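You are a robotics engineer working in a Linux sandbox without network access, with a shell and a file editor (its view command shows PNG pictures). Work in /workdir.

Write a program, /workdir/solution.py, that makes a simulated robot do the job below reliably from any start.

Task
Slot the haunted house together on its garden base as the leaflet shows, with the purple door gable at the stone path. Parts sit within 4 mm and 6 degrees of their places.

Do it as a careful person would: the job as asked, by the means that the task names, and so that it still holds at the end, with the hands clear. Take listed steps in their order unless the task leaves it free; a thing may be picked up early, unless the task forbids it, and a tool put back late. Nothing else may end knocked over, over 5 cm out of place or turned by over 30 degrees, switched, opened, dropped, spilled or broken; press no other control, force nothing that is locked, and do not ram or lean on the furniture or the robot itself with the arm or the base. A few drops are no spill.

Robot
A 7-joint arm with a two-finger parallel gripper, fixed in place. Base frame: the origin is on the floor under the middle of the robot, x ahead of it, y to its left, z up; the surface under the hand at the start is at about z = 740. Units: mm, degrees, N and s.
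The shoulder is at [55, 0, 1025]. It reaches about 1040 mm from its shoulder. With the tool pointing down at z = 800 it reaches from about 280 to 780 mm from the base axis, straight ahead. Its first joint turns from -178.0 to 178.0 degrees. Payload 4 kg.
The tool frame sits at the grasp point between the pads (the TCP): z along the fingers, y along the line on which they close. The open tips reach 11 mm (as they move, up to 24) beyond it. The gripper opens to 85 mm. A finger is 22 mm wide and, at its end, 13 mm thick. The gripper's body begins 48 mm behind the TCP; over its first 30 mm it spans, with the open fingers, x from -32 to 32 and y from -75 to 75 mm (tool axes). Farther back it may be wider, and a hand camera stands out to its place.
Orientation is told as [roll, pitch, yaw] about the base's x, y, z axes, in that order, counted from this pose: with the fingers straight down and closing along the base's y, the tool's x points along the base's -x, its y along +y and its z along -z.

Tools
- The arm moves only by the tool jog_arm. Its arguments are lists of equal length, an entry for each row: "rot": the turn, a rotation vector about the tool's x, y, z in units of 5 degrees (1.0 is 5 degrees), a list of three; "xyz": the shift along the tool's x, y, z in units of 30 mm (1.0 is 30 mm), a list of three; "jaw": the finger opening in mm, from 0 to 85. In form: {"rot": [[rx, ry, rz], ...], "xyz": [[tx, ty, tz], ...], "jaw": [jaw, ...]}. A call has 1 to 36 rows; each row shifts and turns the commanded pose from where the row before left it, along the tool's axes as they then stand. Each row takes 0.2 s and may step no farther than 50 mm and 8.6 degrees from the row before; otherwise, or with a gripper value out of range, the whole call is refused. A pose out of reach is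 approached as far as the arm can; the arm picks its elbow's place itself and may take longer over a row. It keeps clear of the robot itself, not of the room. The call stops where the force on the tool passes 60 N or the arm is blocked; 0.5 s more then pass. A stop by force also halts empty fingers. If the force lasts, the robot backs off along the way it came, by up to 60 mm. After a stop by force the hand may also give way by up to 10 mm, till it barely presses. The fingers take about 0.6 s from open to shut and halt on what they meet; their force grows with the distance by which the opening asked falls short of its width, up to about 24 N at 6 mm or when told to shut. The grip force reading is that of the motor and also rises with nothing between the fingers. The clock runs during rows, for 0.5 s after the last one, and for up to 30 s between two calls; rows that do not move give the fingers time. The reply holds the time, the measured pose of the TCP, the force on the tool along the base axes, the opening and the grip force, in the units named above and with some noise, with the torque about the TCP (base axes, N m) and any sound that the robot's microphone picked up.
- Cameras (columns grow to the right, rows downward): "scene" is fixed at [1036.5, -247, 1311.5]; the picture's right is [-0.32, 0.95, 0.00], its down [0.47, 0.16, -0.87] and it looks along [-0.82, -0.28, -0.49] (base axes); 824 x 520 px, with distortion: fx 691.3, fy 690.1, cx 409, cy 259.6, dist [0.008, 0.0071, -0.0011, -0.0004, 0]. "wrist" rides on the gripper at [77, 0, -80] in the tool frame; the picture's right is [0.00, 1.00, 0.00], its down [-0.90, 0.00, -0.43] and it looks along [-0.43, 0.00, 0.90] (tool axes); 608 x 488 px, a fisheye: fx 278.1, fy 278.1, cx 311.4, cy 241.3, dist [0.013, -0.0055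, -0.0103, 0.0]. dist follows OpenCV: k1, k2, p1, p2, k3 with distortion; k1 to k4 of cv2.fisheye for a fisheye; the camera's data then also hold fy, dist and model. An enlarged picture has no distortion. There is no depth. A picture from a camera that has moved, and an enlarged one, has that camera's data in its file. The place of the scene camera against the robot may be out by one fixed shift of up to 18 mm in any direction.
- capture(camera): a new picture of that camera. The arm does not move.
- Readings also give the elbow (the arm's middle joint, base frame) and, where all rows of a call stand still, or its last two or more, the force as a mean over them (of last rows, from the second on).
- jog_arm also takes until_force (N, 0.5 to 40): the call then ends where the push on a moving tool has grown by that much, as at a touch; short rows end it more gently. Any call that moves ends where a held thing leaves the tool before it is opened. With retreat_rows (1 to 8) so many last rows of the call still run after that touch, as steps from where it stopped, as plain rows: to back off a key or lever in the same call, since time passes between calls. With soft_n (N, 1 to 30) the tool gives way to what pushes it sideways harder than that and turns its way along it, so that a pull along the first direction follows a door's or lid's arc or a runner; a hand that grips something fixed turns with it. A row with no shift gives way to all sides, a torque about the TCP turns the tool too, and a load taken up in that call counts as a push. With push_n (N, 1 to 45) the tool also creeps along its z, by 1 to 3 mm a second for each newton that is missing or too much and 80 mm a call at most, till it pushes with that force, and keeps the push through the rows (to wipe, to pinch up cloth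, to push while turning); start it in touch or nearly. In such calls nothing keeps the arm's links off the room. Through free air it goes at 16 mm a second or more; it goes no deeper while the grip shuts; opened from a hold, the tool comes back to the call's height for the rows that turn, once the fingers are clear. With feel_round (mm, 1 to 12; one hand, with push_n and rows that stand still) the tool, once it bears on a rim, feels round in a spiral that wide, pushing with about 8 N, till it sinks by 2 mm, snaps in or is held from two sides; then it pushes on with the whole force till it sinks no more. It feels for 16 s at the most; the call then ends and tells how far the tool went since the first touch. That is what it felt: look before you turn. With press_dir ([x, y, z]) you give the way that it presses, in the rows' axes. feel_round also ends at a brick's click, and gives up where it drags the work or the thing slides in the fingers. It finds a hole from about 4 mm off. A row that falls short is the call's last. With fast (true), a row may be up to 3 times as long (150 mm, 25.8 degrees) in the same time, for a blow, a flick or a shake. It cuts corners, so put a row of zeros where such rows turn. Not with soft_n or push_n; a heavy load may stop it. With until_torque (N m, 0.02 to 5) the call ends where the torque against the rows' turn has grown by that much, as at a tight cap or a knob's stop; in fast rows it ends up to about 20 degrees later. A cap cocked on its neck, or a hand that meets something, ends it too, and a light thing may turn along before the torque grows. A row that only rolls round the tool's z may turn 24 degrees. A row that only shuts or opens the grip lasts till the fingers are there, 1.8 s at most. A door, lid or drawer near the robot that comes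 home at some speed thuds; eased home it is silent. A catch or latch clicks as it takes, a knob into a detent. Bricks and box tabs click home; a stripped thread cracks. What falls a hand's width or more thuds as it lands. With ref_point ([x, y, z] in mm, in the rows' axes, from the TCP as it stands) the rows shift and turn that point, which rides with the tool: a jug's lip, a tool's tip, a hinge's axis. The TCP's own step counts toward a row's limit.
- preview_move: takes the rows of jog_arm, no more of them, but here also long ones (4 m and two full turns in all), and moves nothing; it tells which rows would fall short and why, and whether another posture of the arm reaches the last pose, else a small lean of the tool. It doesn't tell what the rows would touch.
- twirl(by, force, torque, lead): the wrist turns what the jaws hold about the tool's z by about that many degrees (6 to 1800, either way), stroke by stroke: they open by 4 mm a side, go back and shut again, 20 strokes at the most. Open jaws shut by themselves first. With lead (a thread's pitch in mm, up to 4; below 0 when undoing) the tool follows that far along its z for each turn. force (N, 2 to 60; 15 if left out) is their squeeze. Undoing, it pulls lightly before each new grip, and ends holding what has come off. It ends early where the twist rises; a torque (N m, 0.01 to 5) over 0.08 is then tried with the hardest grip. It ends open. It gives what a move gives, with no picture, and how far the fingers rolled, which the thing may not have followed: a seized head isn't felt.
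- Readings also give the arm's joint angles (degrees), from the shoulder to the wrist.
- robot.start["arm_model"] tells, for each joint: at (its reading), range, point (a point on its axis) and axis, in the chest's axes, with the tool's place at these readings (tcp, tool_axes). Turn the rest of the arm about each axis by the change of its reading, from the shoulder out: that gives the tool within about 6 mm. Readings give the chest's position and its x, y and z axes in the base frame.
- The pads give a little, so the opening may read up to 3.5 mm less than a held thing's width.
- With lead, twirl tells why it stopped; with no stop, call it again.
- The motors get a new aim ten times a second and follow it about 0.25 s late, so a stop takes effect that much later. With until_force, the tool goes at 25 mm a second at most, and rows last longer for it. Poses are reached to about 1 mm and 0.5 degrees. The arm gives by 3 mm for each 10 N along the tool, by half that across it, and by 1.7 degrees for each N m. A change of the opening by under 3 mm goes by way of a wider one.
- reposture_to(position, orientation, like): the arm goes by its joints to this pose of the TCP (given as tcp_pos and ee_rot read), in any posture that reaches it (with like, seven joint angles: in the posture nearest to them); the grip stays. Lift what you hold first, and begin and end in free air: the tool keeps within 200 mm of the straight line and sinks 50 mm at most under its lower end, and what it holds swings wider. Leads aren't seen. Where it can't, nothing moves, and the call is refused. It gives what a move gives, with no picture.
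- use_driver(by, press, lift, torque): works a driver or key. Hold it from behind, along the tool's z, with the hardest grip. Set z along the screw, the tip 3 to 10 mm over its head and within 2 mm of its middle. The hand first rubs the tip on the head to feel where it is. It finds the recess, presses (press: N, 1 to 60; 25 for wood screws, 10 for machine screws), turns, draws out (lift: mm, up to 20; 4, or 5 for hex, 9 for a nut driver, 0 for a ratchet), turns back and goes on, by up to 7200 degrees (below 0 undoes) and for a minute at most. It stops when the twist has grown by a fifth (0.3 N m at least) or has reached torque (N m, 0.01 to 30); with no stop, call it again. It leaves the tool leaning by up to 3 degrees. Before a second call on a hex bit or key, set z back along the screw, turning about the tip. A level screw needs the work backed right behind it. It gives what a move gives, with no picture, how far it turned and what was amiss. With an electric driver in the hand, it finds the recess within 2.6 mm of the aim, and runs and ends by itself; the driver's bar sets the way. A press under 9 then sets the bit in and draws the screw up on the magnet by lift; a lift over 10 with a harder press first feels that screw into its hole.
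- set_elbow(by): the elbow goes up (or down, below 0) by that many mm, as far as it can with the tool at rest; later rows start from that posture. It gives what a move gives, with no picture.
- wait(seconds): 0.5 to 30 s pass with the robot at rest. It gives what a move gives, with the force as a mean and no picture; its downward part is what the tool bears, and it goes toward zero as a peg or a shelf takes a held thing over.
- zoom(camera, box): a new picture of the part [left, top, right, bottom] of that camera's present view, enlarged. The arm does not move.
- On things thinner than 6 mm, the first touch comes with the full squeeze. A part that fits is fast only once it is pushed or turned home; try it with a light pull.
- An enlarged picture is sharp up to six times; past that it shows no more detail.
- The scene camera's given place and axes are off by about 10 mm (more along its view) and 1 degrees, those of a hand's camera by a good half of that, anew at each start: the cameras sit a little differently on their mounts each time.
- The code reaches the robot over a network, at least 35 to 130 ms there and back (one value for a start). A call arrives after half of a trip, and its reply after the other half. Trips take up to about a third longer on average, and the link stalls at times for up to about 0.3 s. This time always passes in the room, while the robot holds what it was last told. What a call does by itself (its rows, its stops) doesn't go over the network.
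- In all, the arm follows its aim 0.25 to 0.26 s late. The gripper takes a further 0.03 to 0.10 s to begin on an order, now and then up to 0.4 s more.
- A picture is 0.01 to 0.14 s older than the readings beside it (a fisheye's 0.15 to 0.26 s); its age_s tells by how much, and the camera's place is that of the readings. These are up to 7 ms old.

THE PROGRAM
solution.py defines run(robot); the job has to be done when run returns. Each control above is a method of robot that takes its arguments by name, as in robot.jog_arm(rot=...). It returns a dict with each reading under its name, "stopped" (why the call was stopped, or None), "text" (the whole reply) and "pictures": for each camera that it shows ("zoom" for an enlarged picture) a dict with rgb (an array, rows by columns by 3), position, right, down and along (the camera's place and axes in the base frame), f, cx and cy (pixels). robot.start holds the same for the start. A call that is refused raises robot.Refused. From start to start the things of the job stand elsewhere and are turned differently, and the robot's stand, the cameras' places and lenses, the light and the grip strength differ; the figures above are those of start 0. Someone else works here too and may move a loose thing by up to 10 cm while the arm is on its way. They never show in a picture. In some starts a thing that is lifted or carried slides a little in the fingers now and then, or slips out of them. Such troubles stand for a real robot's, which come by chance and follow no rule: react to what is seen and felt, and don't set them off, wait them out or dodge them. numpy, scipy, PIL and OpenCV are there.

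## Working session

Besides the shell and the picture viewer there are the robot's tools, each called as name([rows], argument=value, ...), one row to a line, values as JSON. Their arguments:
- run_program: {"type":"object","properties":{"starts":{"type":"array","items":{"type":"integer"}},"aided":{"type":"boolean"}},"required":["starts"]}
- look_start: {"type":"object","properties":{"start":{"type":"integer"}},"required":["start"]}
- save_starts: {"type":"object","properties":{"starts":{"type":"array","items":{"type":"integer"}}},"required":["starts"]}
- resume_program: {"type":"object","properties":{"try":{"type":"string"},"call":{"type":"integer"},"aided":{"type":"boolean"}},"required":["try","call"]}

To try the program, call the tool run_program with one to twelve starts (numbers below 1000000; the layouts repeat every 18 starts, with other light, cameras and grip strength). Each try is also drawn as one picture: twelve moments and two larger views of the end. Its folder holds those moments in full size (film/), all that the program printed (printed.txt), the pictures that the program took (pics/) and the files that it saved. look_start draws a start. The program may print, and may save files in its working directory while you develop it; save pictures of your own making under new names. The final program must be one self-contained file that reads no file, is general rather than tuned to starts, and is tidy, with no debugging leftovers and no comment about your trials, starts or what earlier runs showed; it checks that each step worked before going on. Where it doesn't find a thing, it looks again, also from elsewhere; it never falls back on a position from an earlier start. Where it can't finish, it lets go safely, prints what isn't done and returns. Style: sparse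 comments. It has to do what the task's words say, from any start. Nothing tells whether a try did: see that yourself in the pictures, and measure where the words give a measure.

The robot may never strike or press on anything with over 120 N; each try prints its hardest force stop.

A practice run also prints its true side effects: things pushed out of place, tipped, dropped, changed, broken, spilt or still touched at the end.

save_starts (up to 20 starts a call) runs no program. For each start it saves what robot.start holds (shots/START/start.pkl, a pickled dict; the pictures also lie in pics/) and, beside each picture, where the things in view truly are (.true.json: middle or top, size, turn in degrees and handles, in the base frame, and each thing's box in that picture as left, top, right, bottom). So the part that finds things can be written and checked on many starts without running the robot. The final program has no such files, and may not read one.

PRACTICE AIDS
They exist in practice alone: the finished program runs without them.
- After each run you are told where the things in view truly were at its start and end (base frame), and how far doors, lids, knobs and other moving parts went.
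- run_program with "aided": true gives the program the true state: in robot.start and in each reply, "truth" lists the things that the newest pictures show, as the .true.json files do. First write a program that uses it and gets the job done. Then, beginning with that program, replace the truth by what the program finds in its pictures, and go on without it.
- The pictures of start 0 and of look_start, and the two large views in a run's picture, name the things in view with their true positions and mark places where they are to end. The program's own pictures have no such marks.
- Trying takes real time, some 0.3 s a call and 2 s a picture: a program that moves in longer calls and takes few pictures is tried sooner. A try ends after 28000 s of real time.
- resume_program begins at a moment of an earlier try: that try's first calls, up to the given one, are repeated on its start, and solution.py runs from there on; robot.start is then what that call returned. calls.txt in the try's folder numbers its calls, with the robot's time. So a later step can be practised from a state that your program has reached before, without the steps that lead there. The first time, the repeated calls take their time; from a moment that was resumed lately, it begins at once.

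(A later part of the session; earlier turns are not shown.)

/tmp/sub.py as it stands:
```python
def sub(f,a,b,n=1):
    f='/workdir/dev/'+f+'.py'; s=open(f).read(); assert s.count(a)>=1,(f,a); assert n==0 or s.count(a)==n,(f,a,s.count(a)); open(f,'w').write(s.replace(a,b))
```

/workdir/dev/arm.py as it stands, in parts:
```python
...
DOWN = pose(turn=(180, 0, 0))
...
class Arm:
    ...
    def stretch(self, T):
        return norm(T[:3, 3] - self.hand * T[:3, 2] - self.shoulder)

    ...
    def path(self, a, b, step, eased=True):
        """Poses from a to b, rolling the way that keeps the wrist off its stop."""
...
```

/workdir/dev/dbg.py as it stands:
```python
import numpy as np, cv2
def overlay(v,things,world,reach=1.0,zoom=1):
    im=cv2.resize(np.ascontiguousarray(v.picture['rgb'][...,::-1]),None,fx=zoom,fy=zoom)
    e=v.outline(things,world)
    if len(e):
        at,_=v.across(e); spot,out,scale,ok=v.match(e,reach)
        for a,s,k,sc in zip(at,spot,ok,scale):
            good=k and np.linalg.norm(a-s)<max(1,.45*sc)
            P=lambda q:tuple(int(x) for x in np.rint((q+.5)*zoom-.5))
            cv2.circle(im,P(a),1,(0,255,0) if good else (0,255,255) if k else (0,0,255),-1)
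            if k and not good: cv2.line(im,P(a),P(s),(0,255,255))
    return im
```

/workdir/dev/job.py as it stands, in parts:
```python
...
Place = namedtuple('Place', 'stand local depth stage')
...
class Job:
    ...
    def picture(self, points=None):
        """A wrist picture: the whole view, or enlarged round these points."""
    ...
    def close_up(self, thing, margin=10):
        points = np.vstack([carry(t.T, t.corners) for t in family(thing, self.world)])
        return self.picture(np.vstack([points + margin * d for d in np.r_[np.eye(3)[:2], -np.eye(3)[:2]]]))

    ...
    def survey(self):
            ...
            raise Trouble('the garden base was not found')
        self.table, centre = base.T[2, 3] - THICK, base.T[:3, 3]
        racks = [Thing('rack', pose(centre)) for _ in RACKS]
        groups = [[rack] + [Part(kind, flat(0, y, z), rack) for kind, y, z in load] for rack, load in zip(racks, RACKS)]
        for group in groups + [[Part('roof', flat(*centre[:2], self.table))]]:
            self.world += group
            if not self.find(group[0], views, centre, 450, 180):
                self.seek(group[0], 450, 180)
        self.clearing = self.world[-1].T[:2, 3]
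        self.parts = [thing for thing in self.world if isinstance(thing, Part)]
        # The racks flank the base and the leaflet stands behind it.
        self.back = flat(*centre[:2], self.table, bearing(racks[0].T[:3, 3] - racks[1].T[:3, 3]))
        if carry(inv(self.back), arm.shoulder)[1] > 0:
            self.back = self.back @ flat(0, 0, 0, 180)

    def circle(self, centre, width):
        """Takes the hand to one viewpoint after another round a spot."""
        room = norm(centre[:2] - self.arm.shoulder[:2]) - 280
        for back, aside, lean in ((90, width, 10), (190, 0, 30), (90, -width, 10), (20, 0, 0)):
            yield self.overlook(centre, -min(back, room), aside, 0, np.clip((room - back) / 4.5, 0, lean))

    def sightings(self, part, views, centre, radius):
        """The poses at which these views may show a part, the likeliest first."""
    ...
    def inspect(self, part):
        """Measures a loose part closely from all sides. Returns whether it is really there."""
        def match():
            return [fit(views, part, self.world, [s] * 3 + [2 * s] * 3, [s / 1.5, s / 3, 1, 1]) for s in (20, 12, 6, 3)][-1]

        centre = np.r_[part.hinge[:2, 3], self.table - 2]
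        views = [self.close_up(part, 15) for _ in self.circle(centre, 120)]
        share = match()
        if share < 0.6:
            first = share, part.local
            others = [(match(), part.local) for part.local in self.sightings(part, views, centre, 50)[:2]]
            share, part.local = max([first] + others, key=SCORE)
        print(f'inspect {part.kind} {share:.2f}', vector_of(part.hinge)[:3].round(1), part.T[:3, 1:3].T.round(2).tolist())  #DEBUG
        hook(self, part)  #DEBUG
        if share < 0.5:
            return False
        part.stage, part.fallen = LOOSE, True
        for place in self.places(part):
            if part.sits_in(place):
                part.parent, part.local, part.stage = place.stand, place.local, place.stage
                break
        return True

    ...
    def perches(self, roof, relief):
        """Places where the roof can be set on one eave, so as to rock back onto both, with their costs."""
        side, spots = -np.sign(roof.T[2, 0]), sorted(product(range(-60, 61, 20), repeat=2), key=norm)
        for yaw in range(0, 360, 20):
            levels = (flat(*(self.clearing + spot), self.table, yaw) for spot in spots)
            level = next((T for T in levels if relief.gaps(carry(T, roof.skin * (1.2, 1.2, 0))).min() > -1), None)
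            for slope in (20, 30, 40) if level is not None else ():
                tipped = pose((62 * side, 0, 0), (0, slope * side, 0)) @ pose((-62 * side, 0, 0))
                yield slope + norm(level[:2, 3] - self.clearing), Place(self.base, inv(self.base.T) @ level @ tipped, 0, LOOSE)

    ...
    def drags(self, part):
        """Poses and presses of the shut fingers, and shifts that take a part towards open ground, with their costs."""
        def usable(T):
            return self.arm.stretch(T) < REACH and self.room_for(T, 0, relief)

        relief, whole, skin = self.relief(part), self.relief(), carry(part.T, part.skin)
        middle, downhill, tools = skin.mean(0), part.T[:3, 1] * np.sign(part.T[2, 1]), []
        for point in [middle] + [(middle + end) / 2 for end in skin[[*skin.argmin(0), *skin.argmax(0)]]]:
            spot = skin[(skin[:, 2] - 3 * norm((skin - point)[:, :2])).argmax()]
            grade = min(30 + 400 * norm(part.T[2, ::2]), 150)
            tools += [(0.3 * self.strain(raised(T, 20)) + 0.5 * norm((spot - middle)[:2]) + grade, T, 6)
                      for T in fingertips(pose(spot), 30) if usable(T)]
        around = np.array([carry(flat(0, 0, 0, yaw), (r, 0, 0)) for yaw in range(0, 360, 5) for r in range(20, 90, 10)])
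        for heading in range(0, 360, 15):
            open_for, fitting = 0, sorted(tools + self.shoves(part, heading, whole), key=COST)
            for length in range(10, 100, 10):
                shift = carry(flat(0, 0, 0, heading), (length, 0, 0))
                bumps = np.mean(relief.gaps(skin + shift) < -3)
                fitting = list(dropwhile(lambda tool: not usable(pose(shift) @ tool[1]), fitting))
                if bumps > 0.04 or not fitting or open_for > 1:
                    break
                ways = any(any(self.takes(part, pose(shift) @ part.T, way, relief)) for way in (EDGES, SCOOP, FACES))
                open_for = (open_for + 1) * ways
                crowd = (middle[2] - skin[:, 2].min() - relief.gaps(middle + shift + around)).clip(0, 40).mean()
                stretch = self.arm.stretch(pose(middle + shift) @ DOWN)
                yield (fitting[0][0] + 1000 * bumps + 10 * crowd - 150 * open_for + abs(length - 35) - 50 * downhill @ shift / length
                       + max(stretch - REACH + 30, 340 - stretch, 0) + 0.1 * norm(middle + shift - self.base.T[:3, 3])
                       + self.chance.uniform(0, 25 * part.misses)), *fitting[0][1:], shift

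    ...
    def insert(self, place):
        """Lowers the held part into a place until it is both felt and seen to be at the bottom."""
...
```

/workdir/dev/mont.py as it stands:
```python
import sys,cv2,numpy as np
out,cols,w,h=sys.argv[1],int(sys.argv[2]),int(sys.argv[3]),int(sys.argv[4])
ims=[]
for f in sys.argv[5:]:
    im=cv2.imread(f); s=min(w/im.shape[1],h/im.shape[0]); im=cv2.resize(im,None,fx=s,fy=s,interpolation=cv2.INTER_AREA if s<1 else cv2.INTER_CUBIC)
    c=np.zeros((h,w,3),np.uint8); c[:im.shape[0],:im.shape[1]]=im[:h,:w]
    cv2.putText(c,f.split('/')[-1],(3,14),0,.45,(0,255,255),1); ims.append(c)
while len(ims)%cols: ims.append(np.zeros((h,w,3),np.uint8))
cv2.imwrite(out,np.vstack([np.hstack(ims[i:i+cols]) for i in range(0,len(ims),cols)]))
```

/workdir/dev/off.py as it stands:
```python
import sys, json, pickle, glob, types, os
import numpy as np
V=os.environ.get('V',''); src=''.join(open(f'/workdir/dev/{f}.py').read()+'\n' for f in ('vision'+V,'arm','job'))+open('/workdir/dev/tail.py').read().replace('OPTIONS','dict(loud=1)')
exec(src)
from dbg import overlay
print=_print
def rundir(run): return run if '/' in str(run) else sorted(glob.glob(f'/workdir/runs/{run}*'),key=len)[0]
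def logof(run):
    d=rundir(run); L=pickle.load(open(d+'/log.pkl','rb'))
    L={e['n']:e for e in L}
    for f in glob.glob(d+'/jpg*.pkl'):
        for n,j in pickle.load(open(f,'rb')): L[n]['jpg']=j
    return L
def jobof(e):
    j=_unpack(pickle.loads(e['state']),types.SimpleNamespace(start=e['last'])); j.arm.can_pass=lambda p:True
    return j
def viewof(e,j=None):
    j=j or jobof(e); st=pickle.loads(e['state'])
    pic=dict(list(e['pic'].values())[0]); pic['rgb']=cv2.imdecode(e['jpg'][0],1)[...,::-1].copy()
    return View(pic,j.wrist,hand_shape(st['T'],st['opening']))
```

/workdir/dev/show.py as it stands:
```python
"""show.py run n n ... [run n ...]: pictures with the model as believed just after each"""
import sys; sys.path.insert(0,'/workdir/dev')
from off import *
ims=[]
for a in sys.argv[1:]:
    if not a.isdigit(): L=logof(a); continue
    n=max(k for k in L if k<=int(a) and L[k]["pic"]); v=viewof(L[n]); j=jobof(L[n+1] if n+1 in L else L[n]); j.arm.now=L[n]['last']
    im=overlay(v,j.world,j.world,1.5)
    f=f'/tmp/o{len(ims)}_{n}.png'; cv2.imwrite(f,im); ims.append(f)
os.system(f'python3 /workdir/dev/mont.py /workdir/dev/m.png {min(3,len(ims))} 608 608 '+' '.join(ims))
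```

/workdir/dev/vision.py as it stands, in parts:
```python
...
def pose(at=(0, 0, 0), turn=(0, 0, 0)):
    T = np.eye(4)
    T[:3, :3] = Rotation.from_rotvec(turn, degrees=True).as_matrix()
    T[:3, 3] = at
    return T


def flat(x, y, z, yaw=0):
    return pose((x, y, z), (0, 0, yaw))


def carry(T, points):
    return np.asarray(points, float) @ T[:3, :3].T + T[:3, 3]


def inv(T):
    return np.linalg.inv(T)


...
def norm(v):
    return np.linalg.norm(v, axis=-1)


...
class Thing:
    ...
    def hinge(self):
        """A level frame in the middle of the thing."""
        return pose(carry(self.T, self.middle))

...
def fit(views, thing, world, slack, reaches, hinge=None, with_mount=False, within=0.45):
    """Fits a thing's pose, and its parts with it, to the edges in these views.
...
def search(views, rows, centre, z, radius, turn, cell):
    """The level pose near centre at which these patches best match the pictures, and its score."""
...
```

```bash
cd /workdir; for s in 231 236; do echo "== $s"; sed -n '/DROP roof/,/plan ghost/p' runs/031_start$s/dbg.txt | grep -v "preview\|relocate" | cut -c1-165 | head -48; done
```

```text
== 231
[315 663s] DROP roof 1 0.59 [ 282. -632.  892.]
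[317 666s] Setback: the roof slipped
[327 681s] hunt roof 0.14+0.10 0.26+0.06 0.08+0.04 0.22+0.03 0.22+0.03 0.10+0.03 0.10+0.03 0.16+0.03 0.09+0.10 0.06+0.10 0.06+0.10
[327 681s] hunt roof 0.10+-0.05 0.13+-0.07 0.09+-0.08 0.06+-0.09 0.12+-0.09 0.10+-0.10 0.08+-0.11 0.14+-0.11
[327 681s] hunt roof 0.13+-0.06 0.07+-0.09 0.08+-0.09 0.13+-0.10 0.11+-0.12 0.18+-0.13 0.17+-0.13 0.12+-0.14
[335 723s] hunt roof 0.78+0.42 0.48+0.41 0.54+0.39 0.49+0.39 0.37+0.38 0.31+0.34 0.26+0.33 0.16+0.31 0.12+0.42 0.06+0.42 0.05+0.42
[343 752s] inspect roof 0.79 [ 306.3 -431.7  772. ] [[0.58, -0.82, 0.0], [-0.71, -0.5, -0.49]]
[343 752s]      truth: est-true [-0.1  0.   0.7] tilt est/true 119.1 119 
[344 752s] plan roof cost 178 stage 2>2 on base way 1 20 at [-15.  92.] tilt 39 40 stretch 573 353 twist -79 7
[347 770s]   at grip False [-0.72  0.04 -0.1   0.08 -0.19 -0.25] [-0.2, -0.3, 1.1]
[348 772s]   grip 19.9 20.0 [-1.1, -0.3, 2.5]
[349 772s]   hold 0.57 3 [0.35 0.57 0.52] [-0.87  0.04 -0.01  0.6   2.8   0.95]
[349 772s]      truth: est-true [ 1.8 -0.3 -1.1] tilt est/true 116.3 119 <<<<<
[351 774s]   hold 0.66 3 [0.35 0.6  0.66] [ 2.83  0.41 -3.18  0.63  1.23  0.61]
[351 774s]      truth: est-true [ 0.6 -0.1  2.7] tilt est/true 115.1 119 <<<<<
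[354 784s]   laid 26.256124422881726 [-1.02 -0.88  3.25] 19.9
[365 801s] hunt roof 0.34+0.24 0.84+0.24 0.29+0.17 0.23+0.10 0.22+0.09 0.30+0.09 0.24+0.08 0.23+0.08 0.16+0.24 0.14+0.24 0.14+0.24 0.14+0.24 0.14+0.24
[373 827s] inspect roof 0.69 [ 252.8 -463.9  787.7] [[-0.82, -0.58, -0.0], [-0.01, 0.0, 1.0]]
[373 827s]      truth: est-true [ 0.3 -0.2 -1.5] tilt est/true 0.4 0 
[374 827s] plan roof cost 14 stage 2>0 on base way 0 20 at [ 0. 94.] tilt 0 0 stretch 515 703 twist 13 82
[378 839s]   at grip False [-0.57  0.47 -0.34  0.12 -0.03 -0.29] [0.2, 0.3, 0.2]
[379 840s]   grip 19.4 25.0 [-0.3, -0.3, 2.8]
[380 840s]   hold 0.93 2 [0.35 0.93] [ 0.27  0.17 -0.51  0.27  0.24 -0.06]
[380 840s]      truth: est-true [ 0.4  0.6 -2. ] tilt est/true 0.5 0 
[382 842s]   hold 0.93 10 [0.35 0.55 0.93 0.93 0.73 0.49 0.36 0.32 0.2  0.14] [-0.07 -0.27  0.2   0.05  0.07  0.04]
[382 842s]      truth: est-true [ 0.2 -0.3 -1.3] tilt est/true 0.3 0 
[387 852s]   hold 0.91 10 [0.35 0.53 0.91 0.91 0.71 0.47 0.33 0.31 0.16 0.17] [-0.04  0.07  0.32 -0.03 -0.06  0.07]
[387 852s]      truth: est-true [ 0.3  0.  -1.5] tilt est/true 0.2 0 
[388 855s]   entry [-0.29 -0.37 11.54] [-0.01  0.17 -0.13]
[389 858s]   down True [-0.13  0.41 -0.06] [0.5, -0.1, 0.0]
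[391 858s]   hold 0.92 10 [0.35 0.54 0.91 0.92 0.72 0.47 0.32 0.3  0.22 0.15] [ 0.19 -0.11 -0.4  -0.    0.07 -0.1 ]
[391 858s]      truth: est-true [ 0.5 -0.3 -1.9] tilt est/true 0.2 0 
[391 858s]   seated True [-0.05  0.43 -0.46]
[396 865s]   check 0.90 [ 0.15  0.57 -0.43 -0.1   0.09 -0.13]
[396 865s] plan ghost cost 10 stage 1>0 on base way 0 4 at [ 0. 43.] tilt 0 0 stretch 618 609 twist -115 -91
== 236
[205 396s] DROP roof 1 0.63 [ 251. -539.  891.]
[207 398s] Setback: the roof slipped
[217 413s] hunt roof 0.16+-0.08 0.13+-0.08 0.13+-0.09 0.15+-0.09 0.18+-0.09 0.13+-0.10 0.11+-0.11 0.13+-0.11 0.11+-0.08 0.07+-0.08 0.07+-0.08
[217 413s] hunt roof 0.14+-0.08 0.20+-0.08 0.16+-0.10 0.15+-0.11 0.10+-0.11 0.12+-0.12 0.17+-0.12 0.14+-0.12
[217 413s] hunt roof 0.16+-0.12 0.13+-0.13 0.11+-0.14 0.07+-0.15 0.14+-0.15 0.09+-0.15 0.09+-0.16 0.10+-0.16
[225 456s] hunt roof 0.20+0.36 0.22+0.32 0.19+0.31 0.14+0.30 0.23+0.29 0.14+0.29 0.21+0.29 0.19+0.27 0.10+0.36 0.06+0.36 0.06+0.36
[225 456s] hunt roof 0.15+0.29 0.15+0.28 0.18+0.26 0.16+0.24 0.12+0.23 0.28+0.23 0.12+0.23 0.43+0.22
[225 456s] hunt roof 0.13+0.19 0.24+0.19 0.20+0.19 0.29+0.16 0.30+0.16 0.31+0.15 0.26+0.15 0.40+0.15
[225 456s] hunt roof 0.17+0.19 0.20+0.18 0.24+0.17 0.27+0.16 0.27+0.15 0.26+0.15 0.26+0.15 0.27+0.14
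[233 496s] hunt roof 0.11+-0.07 0.19+-0.07 0.18+-0.08 0.12+-0.09 0.12+-0.10 0.21+-0.07 0.00+-0.07 0.00+-0.07
[233 496s] inspect roof 0.21 [ 201.3 -293.2  764.6] [[0.19, -0.89, -0.42], [0.69, 0.42, -0.58]]
[233 496s]      truth: est-true [-7.4 10.4 -5. ] tilt est/true 125.7 119 <<<<<
[241 516s] hunt roof 0.12+-0.07 0.12+-0.09 0.10+-0.10 0.15+-0.07 0.00+-0.07 0.00+-0.07
[241 516s] inspect roof 0.11 [ 213.  -292.8  801.8] [[-0.22, 0.58, 0.79], [0.73, -0.44, 0.52]]
[241 516s]      truth: est-true [-13.2  17.5  23.9] tilt est/true 58.4 119 <<<<<
[249 543s] hunt roof 0.43+0.43 0.48+0.39 0.35+0.38 0.31+0.38 0.19+0.38 0.24+0.37 0.19+0.36 0.15+0.36 0.24+0.43 0.05+0.43 0.05+0.43
[249 543s] hunt roof 0.21+0.37 0.22+0.36 0.15+0.34 0.24+0.34 0.39+0.34 0.24+0.33 0.20+0.33 0.14+0.33
[249 543s] hunt roof 0.33+0.30 0.25+0.30 0.32+0.30 0.15+0.28 0.15+0.28 0.33+0.28 0.20+0.27 0.22+0.27
[249 543s] hunt roof 0.49+0.29 0.37+0.28 0.18+0.27 0.18+0.26 0.21+0.25 0.36+0.25 0.20+0.24 0.23+0.24
[249 543s] hunt roof 0.20+0.28 0.17+0.24 0.36+0.24 0.24+0.24 0.28+0.22 0.30+0.22 0.30+0.22 0.22+0.22
[249 543s] hunt roof 0.33+0.24 0.20+0.23 0.22+0.23 0.26+0.23 0.21+0.22 0.19+0.22 0.30+0.22 0.27+0.22
[249 543s] hunt roof 0.20+0.23 0.16+0.22 0.19+0.21 0.20+0.21 0.33+0.21 0.26+0.21 0.16+0.21 0.25+0.20
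[257 583s] inspect roof 0.79 [ 208.5 -283.1  771.8] [[-0.18, 0.98, -0.01], [0.86, 0.15, -0.49]]
[257 583s]      truth: est-true [-0.7 -0.   0.2] tilt est/true 119.2 119 
[258 583s] plan roof cost 177 stage 2>2 on base way 1 20 at [-14.  94.] tilt 47 42 stretch 481 362 twist 65 60
[263 606s]   at grip False [-0.34  0.76 -0.13 -0.12  0.16 -0.24] [0.0, 0.5, -0.4]
[264 608s]   grip 19.7 24.0 [1.6, 1.4, 3.0]
[265 608s]   hold 0.58 3 [0.35 0.58 0.46] [-0.78 -0.21  0.17 -0.19  2.41  0.43]
[265 608s]      truth: est-true [ 0.7 -0.  -0.9] tilt est/true 116.8 119 <<<<<
[267 610s]   hold 0.71 3 [0.35 0.71 0.64] [ 0.91 -0.03 -0.93  0.22  0.28  0.15]
[267 610s]      truth: est-true [1.  0.3 0.2] tilt est/true 116.4 119 <<<<<
[268 612s]     !! stopped in row 9: the held thing left the tool; the commanded pose is now the measured one
[268 612s] Setback: the arm was stopped in row 9: the held thing left the tool; the commanded pose is now the measured one
[278 629s] hunt roof 0.69+0.22 0.68+0.19 0.33+0.18 0.20+0.13 0.18+0.11 0.21+0.10 0.29+0.08 0.21+0.07 0.18+0.22 0.00+0.22 0.00+0.22 0.00+0.22 0.00+0.22
[286 651s] inspect roof 0.77 [ 203.3 -283.5  771.1] [[0.22, -0.97, 0.0], [0.85, 0.19, -0.49]]
[286 651s]      truth: est-true [-0.   0.4  0.3] tilt est/true 119.2 119 
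[287 651s] plan roof cost 178 stage 2>2 on base way 1 20 at [14. 94.] tilt 47 42 stretch 469 362 twist 68 60
[293 675s]   at grip False [-0.69 -1.56 -0.2   0.12  0.17 -0.13] [0.4, -0.4, 0.5]
[294 676s]   grip 19.9 24.2 [0.1, 1.3, 3.2]
[295 676s]   hold 0.62 3 [0.35 0.62 0.43] [-1.64  0.02  0.01 -0.64  2.32 -0.59]
[295 676s]      truth: est-true [-0.6  0.4 -0.9] tilt est/true 116.9 119 <<<<<
[297 678s]   hold 0.60 3 [0.35 0.6  0.55] [-0.31 -0.05  0.16  0.07 -0.09 -0.02]
[297 678s]      truth: est-true [-1.4 -0.3 -1.1] tilt est/true 116.8 119 <<<<<
[300 687s]   laid 32.75469959025065 [-0.49  1.3  -0.53] 19.9
[311 705s] hunt roof 0.80+0.15 0.22+0.08 0.36+0.07 0.20+0.05 0.31+0.05 0.25+0.05 0.25+0.05 0.29+0.05 0.29+0.15 0.23+0.15 0.23+0.15 0.23+0.15 0.23+0.15
[319 732s] inspect roof 0.89 [ 237.4 -355.   787.6] [[-0.01, -1.0, 0.0], [-0.0, 0.0, 1.0]]
[319 732s]      truth: est-true [-0.4 -0.2 -0.6] tilt est/true 0.2 0 
[320 732s] plan roof cost 11 stage 2>0 on base way 0 20 at [ 0. 94.] tilt 0 0 stretch 413 617 twist -117 77
```

View /workdir/runs/031_start241/film.png

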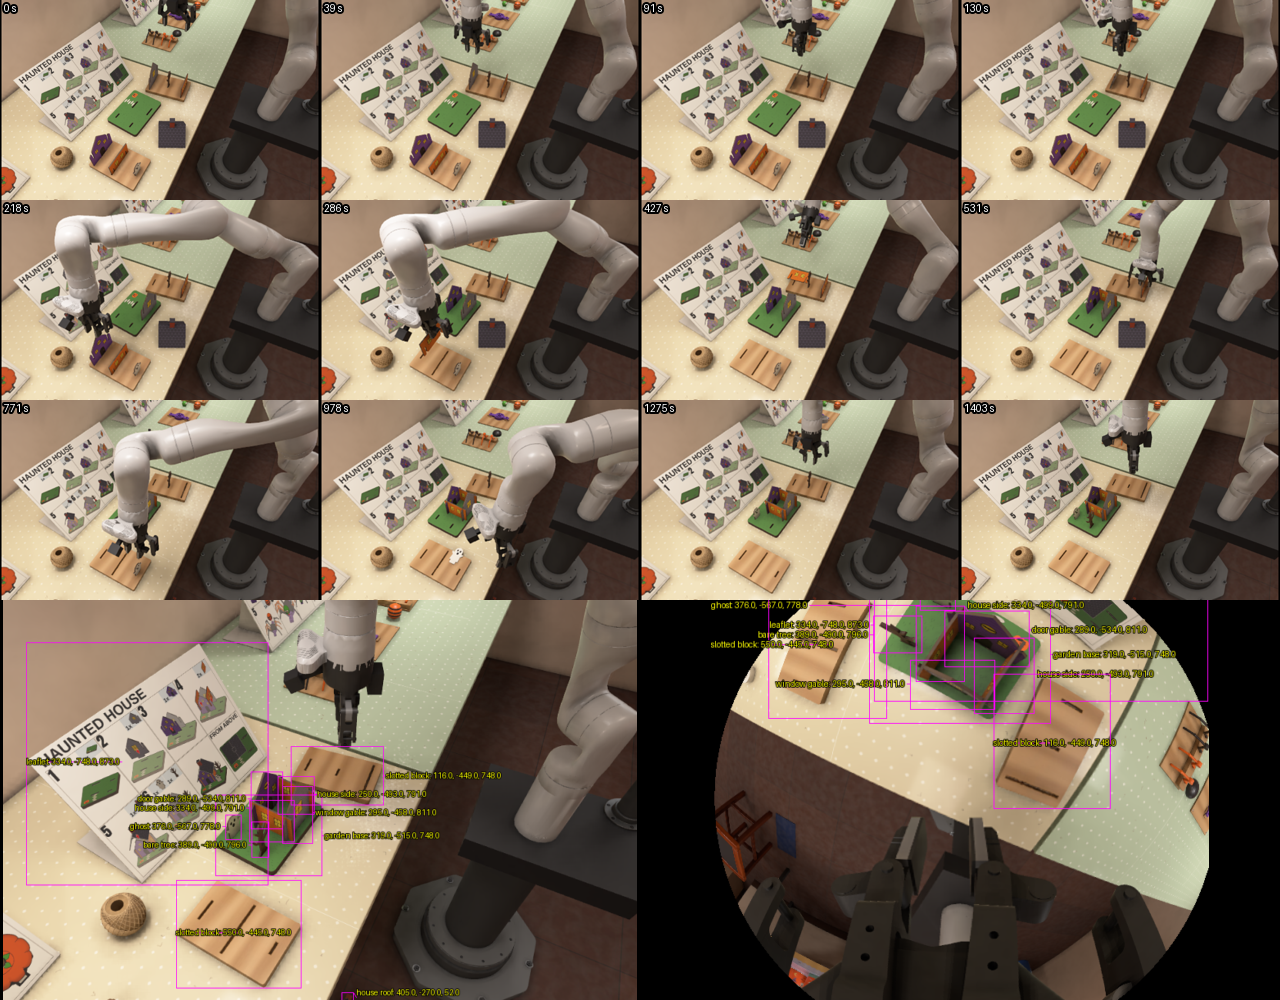

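```bash
cd /workdir; export OMP_NUM_THREADS=1; python3 dev/show.py 031_start236 219 221 223 227 229 231
```

```text
(no output)
```

View /workdir/dev/m.png

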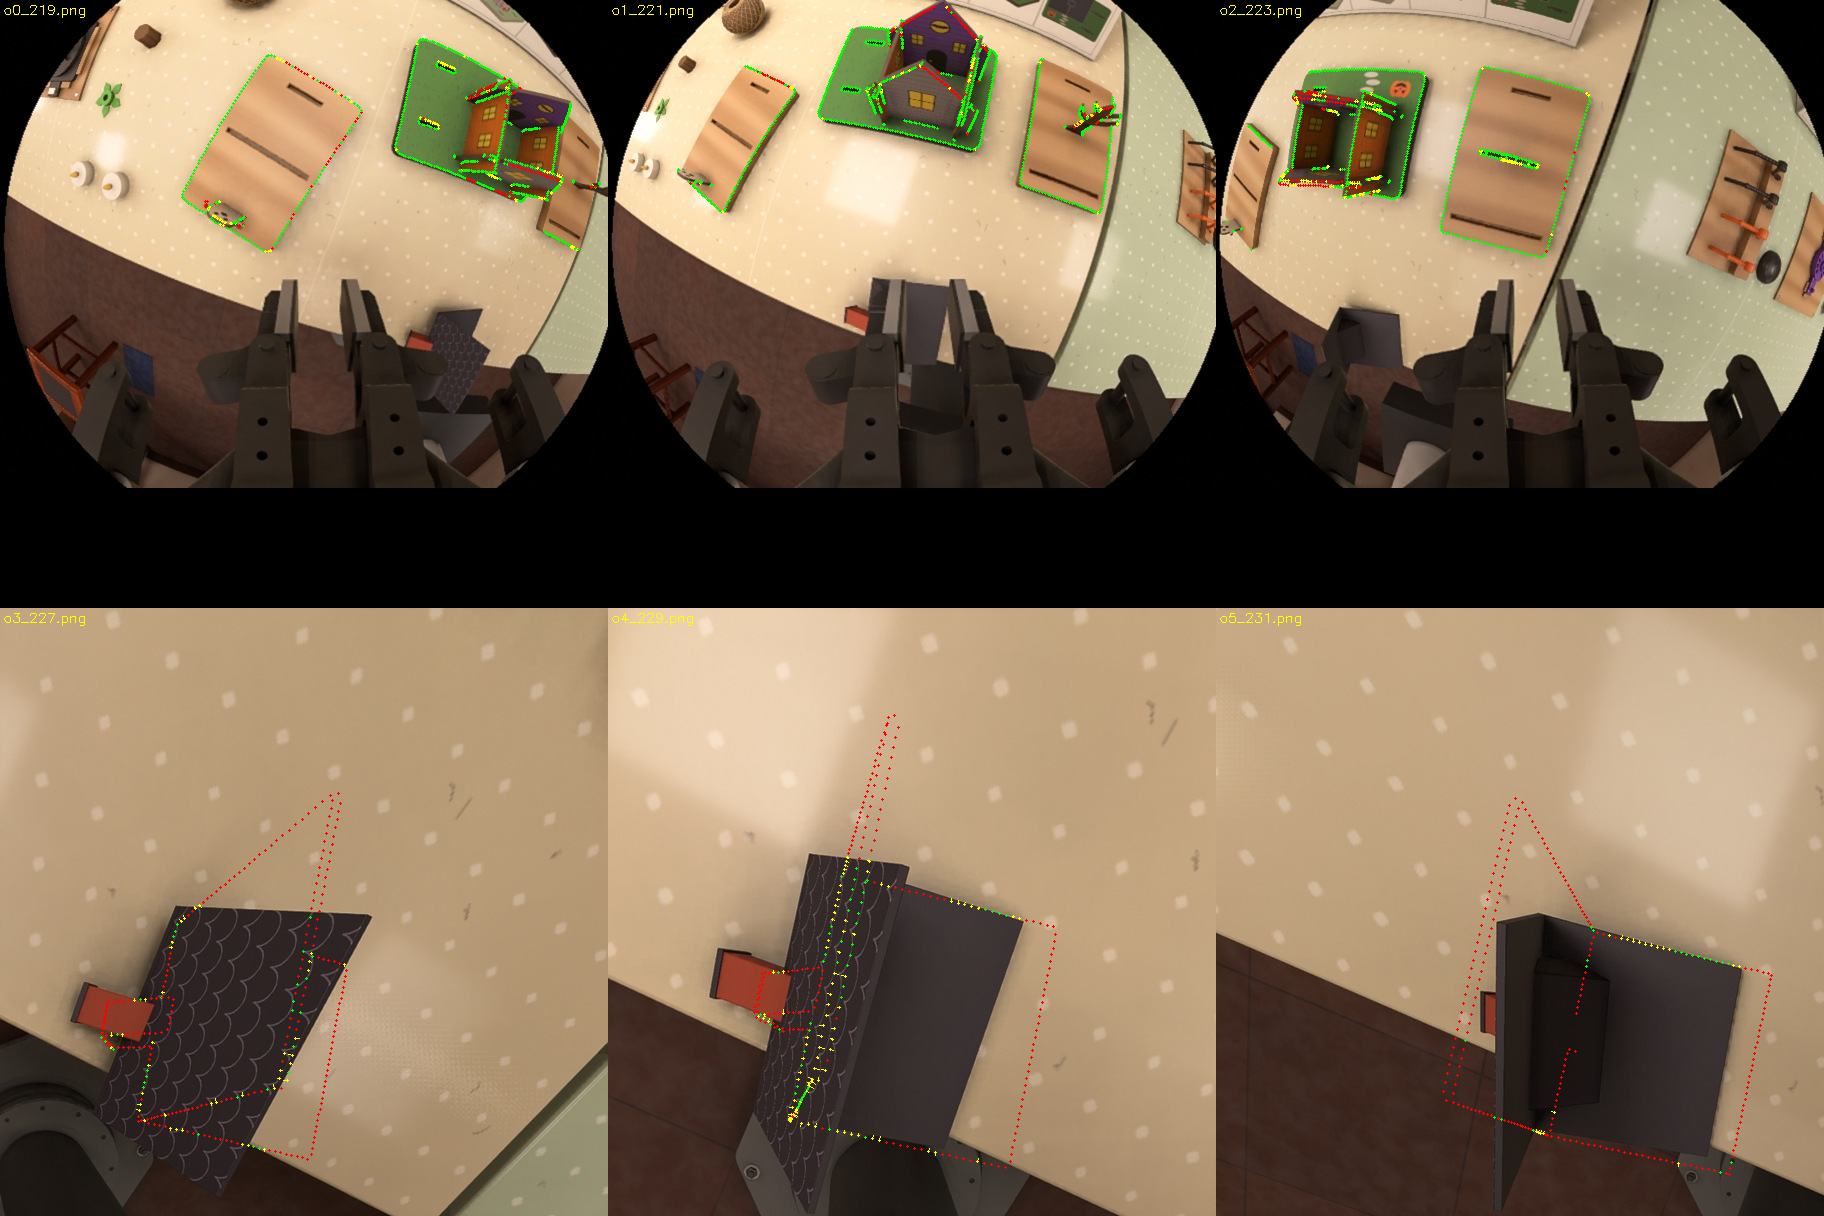

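```bash
cd /workdir; export OMP_NUM_THREADS=1; python3 - <<'E'
exec(open('/tmp/sub.py').read())
sub('job','''((90, width, 10), (190, 0, 30), (90, -width, 10), (20, 0, 0)):''','''((0.7 * width, width, 10), (1.5 * width, 0, 30), (0.7 * width, -width, 10), (20, 0, 0)):''')
E
cat > dev/r1.py <<'E'
"""collects roof hunt cases"""
import sys,re; sys.path.insert(0,'/workdir/dev')
from off import *
cases=[]
for d in sorted(glob.glob('/workdir/runs/03[01]_*')):
    txt=open(d+'/dbg.txt').read().split('\n')
    if not any('inspect roof' in l for l in txt): continue
    L=logof(d); seen=set(); k=0
    for line in txt:
        if re.search(r'\] (hunt|inspect) roof',line):
            n=int(line[1:].split()[0])
            if n in seen: continue
            seen.add(n); ns=[m for m in range(n-7,n+1) if L[m]['pic']]
            tr=[t for m in ns for t in (L[m]['truth'] or []) if t['name']=='house roof']
            if not tr or tr[-1]['centre'][2]<700 or len(ns)!=4: continue
            k+=1
            if k>6: break
            cases.append((d[-12:],n,[{key:L[m][key] for key in ('pic','jpg','state','last','name')} for m in ns],L[ns[0]],tr[-1]))
print(len(cases)); pickle.dump(cases,open('/tmp/roofcases.pkl','wb'))
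E
python3 dev/r1.py; cat > dev/r2.py <<'E'
import sys,re,time; sys.path.insert(0,'/workdir/dev')
import off
from off import *
off.print=lambda *a:None
cases=pickle.load(open('/tmp/roofcases.pkl','rb')); part=int(sys.argv[1]); res=[]
for name,n,es,e0,tr in cases[part::2]:
    j=jobof(e0); p=[q for q in j.parts if q.kind=='roof'][0]; views=[viewof(e,j) for e in es]; close=es[0]['name']=='zoom'
    centre=np.r_[p.hinge[:2,3],j.table-2]; dist=norm(centre[:2]-np.array(tr['centre'])[:2]); radius=50 if close else 150 if dist<150 else 240
    if dist>radius*1.2: continue
    p.local=pose((0,0,2000))@p.local
    t=time.time(); Ts=j.sightings(p,views,centre,radius)[:2]; errs=[]
    for T in Ts: errs.append((round(norm(carry(T,p.middle)-j.arm.offset-tr['centre'])),round(abs(np.degrees(np.arccos(T[2,2].clip(-1,1)))-tr['tilt']))))
    ok=any(a<6 and b<5 for a,b in errs); res.append((close,ok))
    if not ok: print(name,n,'close' if close else 'wide',round(dist),tr['tilt'],errs)
r=np.array(res); print('close',r[r[:,0],1].sum(),'/',r[:,0].sum(),'wide',r[~r[:,0],1].sum(),'/',(~r[:,0]).sum())
E
time (python3 dev/r2.py 0 > /tmp/a.txt & python3 dev/r2.py 1; wait; cat /tmp/a.txt)
```

```text
61
030_start212 241 close 1 8 []
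030_start230 200 close 3 119 []
030_start230 223 close 2 119 []
030_start230 247 close 1 119 []
030_start233 217 close 2 0 []
030_start234 358 close 3 119 []
030_start235 213 close 1 0 []
030_start236 167 close 7 119 []
030_start237 174 close 1 9 []
030_start243 212 close 2 119 []
030_start243 235 close 1 119 []
030_start243 258 close 1 119 [(187, 112), (187, 112)]
031_start236 217 wide 259 119 [(76, 20), (90, 21)]
031_start236 233 close 13 119 []
close 1 / 14 wide 15 / 16
030_start234 366 close 8 119 []
030_start234 382 close 2 119 []
030_start236 159 wide 168 119 [(9, 1), (10, 4)]
030_start236 175 close 12 119 []
030_start236 191 close 1 119 []
030_start238 212 wide 212 119 [(13, 1), (21, 2)]
030_start238 228 close 2 119 []
030_start238 251 close 1 119 []
031_start231 343 close 1 119 []
031_start231 373 close 1 0 []
031_start232 201 close 29 119 []
031_start232 217 close 2 119 []
031_start232 250 close 1 0 []
031_start234 293 close 1 0 []
031_start236 225 wide 249 119 [(15, 7), (14, 1)]
031_start236 241 close 16 119 []
031_start236 257 close 10 119 []
031_start243 284 close 2 8 []
close 0 / 15 wide 13 / 16
real	8m17.647s
user	14m55.261s
sys	0m29.717s
```

```bash
cd /workdir; python3 - <<'E'
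import glob,re
for d in sorted(glob.glob('/workdir/runs/0[23]*/dbg.txt')):
    T=open(d).read().split('\n')
    for i,l in enumerate(T):
        if '] inspect' in l and 'roof' not in l and '] hunt' in T[i-1] and T[i-1].split()[0]==l.split()[0]:
            print(d[14:-8],T[i-1][:90],'|',' '.join(l.split()[2:6]),'|',T[i+1][-62:] if 'truth' in T[i+1] else '')
E
```

```text
021_start123 [470 1209s] hunt door gable 0.61+-0.14 0.12+-0.14 0.06+-0.14 0.11+-0.15 0.09+-0.15 0.09+-0 | inspect door gable 0.61 | ]      truth: est-true [-0.8 -0.4 -0.4] tilt est/true 90.1 90 
024_start150 [392 738s] hunt window gable 0.58+0.12 0.37+0.08 0.14+0.08 0.12+0.07 0.17+0.04 0.14+0.03 0 | inspect window gable 0.58 | ]      truth: est-true [ 0.3 -0.1  0.6] tilt est/true 90.2 90 
024_start150 [1178 2195s] hunt window gable 0.71+0.11 0.15+0.07 0.23+0.05 0.09+0.11 0.09+0.11 0.00+0.11 | inspect window gable 0.71 | ]      truth: est-true [ 0.6  0.2 -0.2] tilt est/true 90.2 90 
024_start150 [1269 2374s] hunt window gable 0.58+0.10 0.13+0.06 0.12+0.04 0.08+0.10 0.08+0.10 0.00+0.10 | inspect window gable 0.58 | ]      truth: est-true [ 0.7 -0.1 -0.2] tilt est/true 90.0 90 
025_start150 [104 212s] hunt door gable 0.53+-0.05 0.25+-0.09 0.25+-0.12 0.21+-0.12 0.17+-0.12 0.19+-0. | inspect door gable 0.59 | 2s]      truth: est-true [ 1.1 -0.4 -0.2] tilt est/true 0.4 0 
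030_start231 [723 1539s] hunt tree 0.73+0.46 0.30+0.22 0.19+0.21 0.25+0.19 0.18+0.18 0.20+0.14 0.19+0.1 | inspect tree 0.73 [ |      truth: est-true [ 0.6 -0.7  0.6] tilt est/true 100.7 101 
030_start237 [337 710s] hunt tree 0.70+0.26 0.70+0.19 0.48+0.14 0.22+0.10 0.17+0.08 0.25+0.06 0.17+0.04 | inspect tree 0.72 [ | ]      truth: est-true [ 0.3 -0.9 -0.1] tilt est/true 90.1 90 
```

```bash
cd /workdir; python3 - <<'E'
exec(open('/tmp/sub.py').read())
sub('job','''            return [fit(views, part, self.world, [s] * 3''','''            return [fit(close, part, self.world, [s] * 3''')
sub('job','''        views = [self.close_up(part, 15) for _ in self.circle(centre, 120)]
''','''        wide, close = zip(*[(self.picture(), self.close_up(part, 15)) for _ in self.circle(centre, 120)])
''')
sub('job','''self.sightings(part, views, centre, 50)[:2]]''','''self.sightings(part, wide, centre, 100)[:3]]''')
sub('job','''        side, spots = -np.sign(roof.T[2, 0]), sorted(product(range(-60, 61, 20), repeat=2), key=norm)
        for yaw in range(0, 360, 20):
            levels = (flat(*(self.clearing + spot), self.table, yaw) for spot in spots)
''','''        side, spots = -np.sign(roof.T[2, 0]), sorted(product(range(-60, 61, 20), range(0, 41, 20), [0]), key=norm)
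        for yaw in range(0, 360, 20):
            levels = (self.back @ flat(*(self.clearing + spot), yaw) for spot in spots)
''')
sub('job','''                yield slope + norm(level[:2, 3] - self.clearing), Place(''','''                yield slope, Place(''')
sub('job','''        self.clearing = self.world[-1].T[:2, 3]
''','')
sub('job','''            self.back = self.back @ flat(0, 0, 0, 180)
''','''            self.back = self.back @ flat(0, 0, 0, 180)
        self.clearing = (inv(self.back) @ self.parts[-1].T)[:3, 3]
''')
sub('job','''                stretch = self.arm.stretch(pose(middle + shift) @ DOWN)
''','''                stretch = self.arm.stretch(pose(middle + shift) @ DOWN)
                brink = max(self.clearing[1] - carry(inv(self.back), middle + shift)[1], 0)
''')
sub('job','''                       + self.chance.uniform(0, 25 * part.misses)), *fitting''','''                       + 8 * brink + self.chance.uniform(0, 25 * part.misses)), *fitting''')
E
sed -n '/DROP tree/,$p' runs/031_start243/dbg.txt | grep -v "preview\|relocate\|hold\|truth" | cut -c1-165 | head -60;  sed -n '/DROP side/,/DROP roof/p' runs/031_start243/dbg.txt | grep -v "preview\|relocate\|hold\|truth" | cut -c1-165 | head -60
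```

```text
[468 1025s] DROP tree 2 0.49 [ 559. -427.  781.]
[470 1027s] Setback: the tree slipped
[480 1044s] hunt tree 0.80+0.79 0.24+0.40 0.11+0.79 0.13+0.79 0.07+0.79
[488 1071s] inspect tree 0.81 [ 596.5 -473.2  755.6] [[0.18, -0.19, 0.96], [0.65, -0.71, -0.27]]
[488 1071s] drag tree 76 -201 press 2 [ 35. -35.   0.] [ -49.   49.   -0.   -0.   -0. -135.]
[491 1092s]   touch [-0.4  0.1 -0.8]
[493 1104s]   dragged [ 39.5 -39.4  -0.8] [0.2, 1.5, 3.1]
[504 1123s] hunt tree 0.81+1.10 0.52+0.79 0.20+0.62 0.80+1.10 0.04+1.10 0.04+1.10 0.13+1.10 0.14+1.10
[512 1146s] inspect tree 0.85 [ 632.9 -507.5  742.2] [[-0.0, -0.0, 1.0], [0.7, -0.71, 0.0]]
[512 1146s] drag tree 59 -150 press 6 [-10. -39.   0.] [  1.   1.   4.  -3. -12. -30.]
[515 1163s]   touch [ 0.9 -0.3 -1.8]
[517 1174s]   dragged [-12.2 -45.1  -1.6] [0.0, 1.3, 4.9]
[528 1190s] hunt tree 0.83+1.12 0.49+0.80 0.24+0.60 0.83+1.12 0.07+1.12 0.07+1.12 0.08+1.12 0.05+1.12
[536 1214s] inspect tree 0.72 [ 620.4 -548.2  741.2] [[-0.01, -0.01, 1.0], [0.82, -0.57, 0.01]]
[537 1214s] plan tree cost 211 stage 2>2 on rack way 1 13.5 at [-0. 22.] tilt 28 28 stretch 623 591 twist 10 108
[544 1247s]   at grip False [ 0.47  1.12 -0.91  0.03 -0.11  0.21] [-0.8, -0.4, 1.2]
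[545 1248s]   grip 13.5 31.3 [0.5, -0.8, 0.4]
[551 1258s]   laid 12.000030216201026 [-0.04  0.39  0.39] 13.5
[562 1277s] hunt tree 0.76+0.78 0.52+0.63 0.76+0.78 0.13+0.78 0.13+0.78 0.13+0.78 0.13+0.78
[570 1298s] inspect tree 0.84 [ 390.7 -405.2  758.1] [[0.01, -0.0, 1.0], [0.57, 0.82, -0.0]]
[571 1298s] plan tree cost 56 stage 2>0 on base way 2 4 at [  0. 103.] tilt 50 0 stretch 527 684 twist 11 84
[577 1346s]   at grip False [-0.74  0.05  0.47  0.1  -0.23  0.11] [-0.6, -0.1, 0.6]
[579 1348s]   pinch 12.4 36.6 [-0.1, 1.5, 5.2]
[581 1352s]   grip 4.1 33.0 [-0.2, 0.1, 0.0]
[593 1375s]   entry [-0.52 -0.04 15.14] [ 0.31 -0.12 -0.17]
[594 1379s]   down True [0.11 0.4  0.45] [0.3, -0.8, 0.6]
[596 1379s]   seated True [-0.14  0.1   0.17]
[601 1386s]   check 0.90 [-0.07 -0.06  0.34  0.09  0.03 -0.16]
[603 1393s] The house is together.
[90 149s] DROP side 1 0.49 [ 614. -309.  892.]
[92 151s] Setback: the side slipped
[102 163s] hunt side 0.90+0.28 0.57+0.19 0.25+0.05 0.31+-0.01 0.26+-0.01 0.22+-0.02 0.48+-0.02 0.47+-0.02 0.13+0.28 0.11+0.28 0.11+0.28 0.05+0.28 0.05+0.28 0.17+0.28
[110 194s] inspect side 0.87 [ 630.9 -273.4  788.4] [[-0.05, -0.91, -0.4], [-0.02, -0.4, 0.92]]
[110 194s] drag side 55 -229 press 2 [60.  0.  0.] [-71.   0. -29. -19. -19. -89.]
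[113 219s]   touch [-0.8  1.  -0.6]
[115 233s]   dragged [65.1 -0.7 -0.7] [-1.1, 0.5, 3.5]
[126 251s] hunt side 0.87+1.28 0.64+1.15 0.16+1.28 0.05+1.28 0.05+1.28 0.05+1.28 0.05+1.28 0.00+1.28 0.03+1.28 0.03+1.28 0.00+1.28 0.20+1.28 0.20+1.28
[134 281s] inspect side 0.87 [ 691.7 -270.8  756.7] [[0.16, -0.19, 0.97], [-0.41, -0.91, -0.11]]
[134 281s] drag side 55 -212 press 2 [29. -8.  0.] [-69.  19.  -1.   0.   0.  75.]
[137 302s]   touch [ 1.   1.1 -0.7]
[138 310s]   dragged [35.7 -8.1 -4.3] [-0.7, -0.4, 1.8]
[149 328s] hunt side 0.91+1.52 0.67+1.39 0.91+1.52 0.09+1.52 0.08+1.52 0.08+1.52 0.09+1.52 0.00+1.52 0.00+1.52 0.00+1.52 0.00+1.52 0.14+1.52 0.13+1.52
[157 355s] inspect side 0.77 [ 720.8 -276.9  752.7] [[0.07, -0.15, 0.99], [-0.4, -0.91, -0.11]]
[158 355s] plan side cost 255 stage 2>2 on rack way 1 70 at [49. 35.] tilt 22 28 stretch 658 559 twist -1 -41
[163 379s]   at grip False [ 0.1  -0.35  1.06  0.03 -0.24 -0.2 ] [0.7, -0.4, -0.9]
[164 381s]   grip 70.2 35.9 [-1.4, -0.2, 3.8]
[170 391s]   laid 46.9274577209527 [-0.96 -0.97  0.8 ] 70.2
[181 408s] hunt side 0.86+1.33 0.57+1.24 0.86+1.33 0.05+1.33 0.04+1.33 0.04+1.33 0.05+1.33 0.04+1.33 0.07+1.33 0.07+1.33 0.04+1.33 0.13+1.33 0.13+1.33
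[189 437s] inspect side 0.74 [ 654.9 -187.2  758.2] [[-0.0, -0.0, 1.0], [-0.88, -0.47, -0.0]]
[190 437s] plan side cost 51 stage 2>0 on base way 2 4 at [ 0. 81.] tilt 50 0 stretch 477 668 twist 138 -12
[196 473s]   at grip False [-0.15 -0.52 -0.31  0.1   0.25  0.05] [0.2, 0.1, 0.7]
[198 475s]   pinch 11.2 36.5 [-0.6, -0.1, 6.0]
[200 479s]   grip 4.0 32.6 [-0.4, 0.4, 0.7]
[213 500s]   entry [-0.07  0.26 83.36] [ 0.12 -0.04 -0.15]
[215 509s]   down True [-0.55 -1.18  0.16] [0.5, 0.4, 0.4]
[217 509s]   seated True [-0.12 -0.83  1.52]
[222 515s]   check 0.93 [ 0.5  -0.14  0.07  0.12  0.14 -0.23]
[222 515s] plan side cost 10 stage 1>0 on base way 0 4 at [ 0. 66.] tilt 0 0 stretch 527 688 twist -82 -19
[230 530s]   at grip False [ 0.59  0.21  0.33 -0.2  -0.2   0.28] [0.1, 0.3, 0.2]
[231 532s]   grip 4.2 33.5 [0.5, -0.1, 0.2]
[242 547s]   entry [ 0.06  0.74 82.31] [-0.04  0.07 -0.23]
[244 555s]   down True [ 0.14 -0.55  2.6 ] [0.1, 0.0, 0.7]
[246 555s]   seated True [-0.2  -1.02  0.27]
[251 562s]   check 0.86 [-0.59  0.46  0.18 -0.15 -0.12 -0.22]
[251 562s] plan roof cost 5 stage 1>0 on base way 0 20 at [ 0. 94.] tilt 0 0 stretch 469 694 twist -35 74
[258 574s]   at grip False [-0.69 -0.33 -0.27 -0.2  -0.2   0.11] [0.2, -0.1, -0.1]
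[259 575s]   grip 19.7 37.3 [-0.9, 0.1, 2.5]
[264 583s]     !! 264 heard: thud
[264 583s] DROP roof 1 0.3 [ 515. -290.  892.]
```

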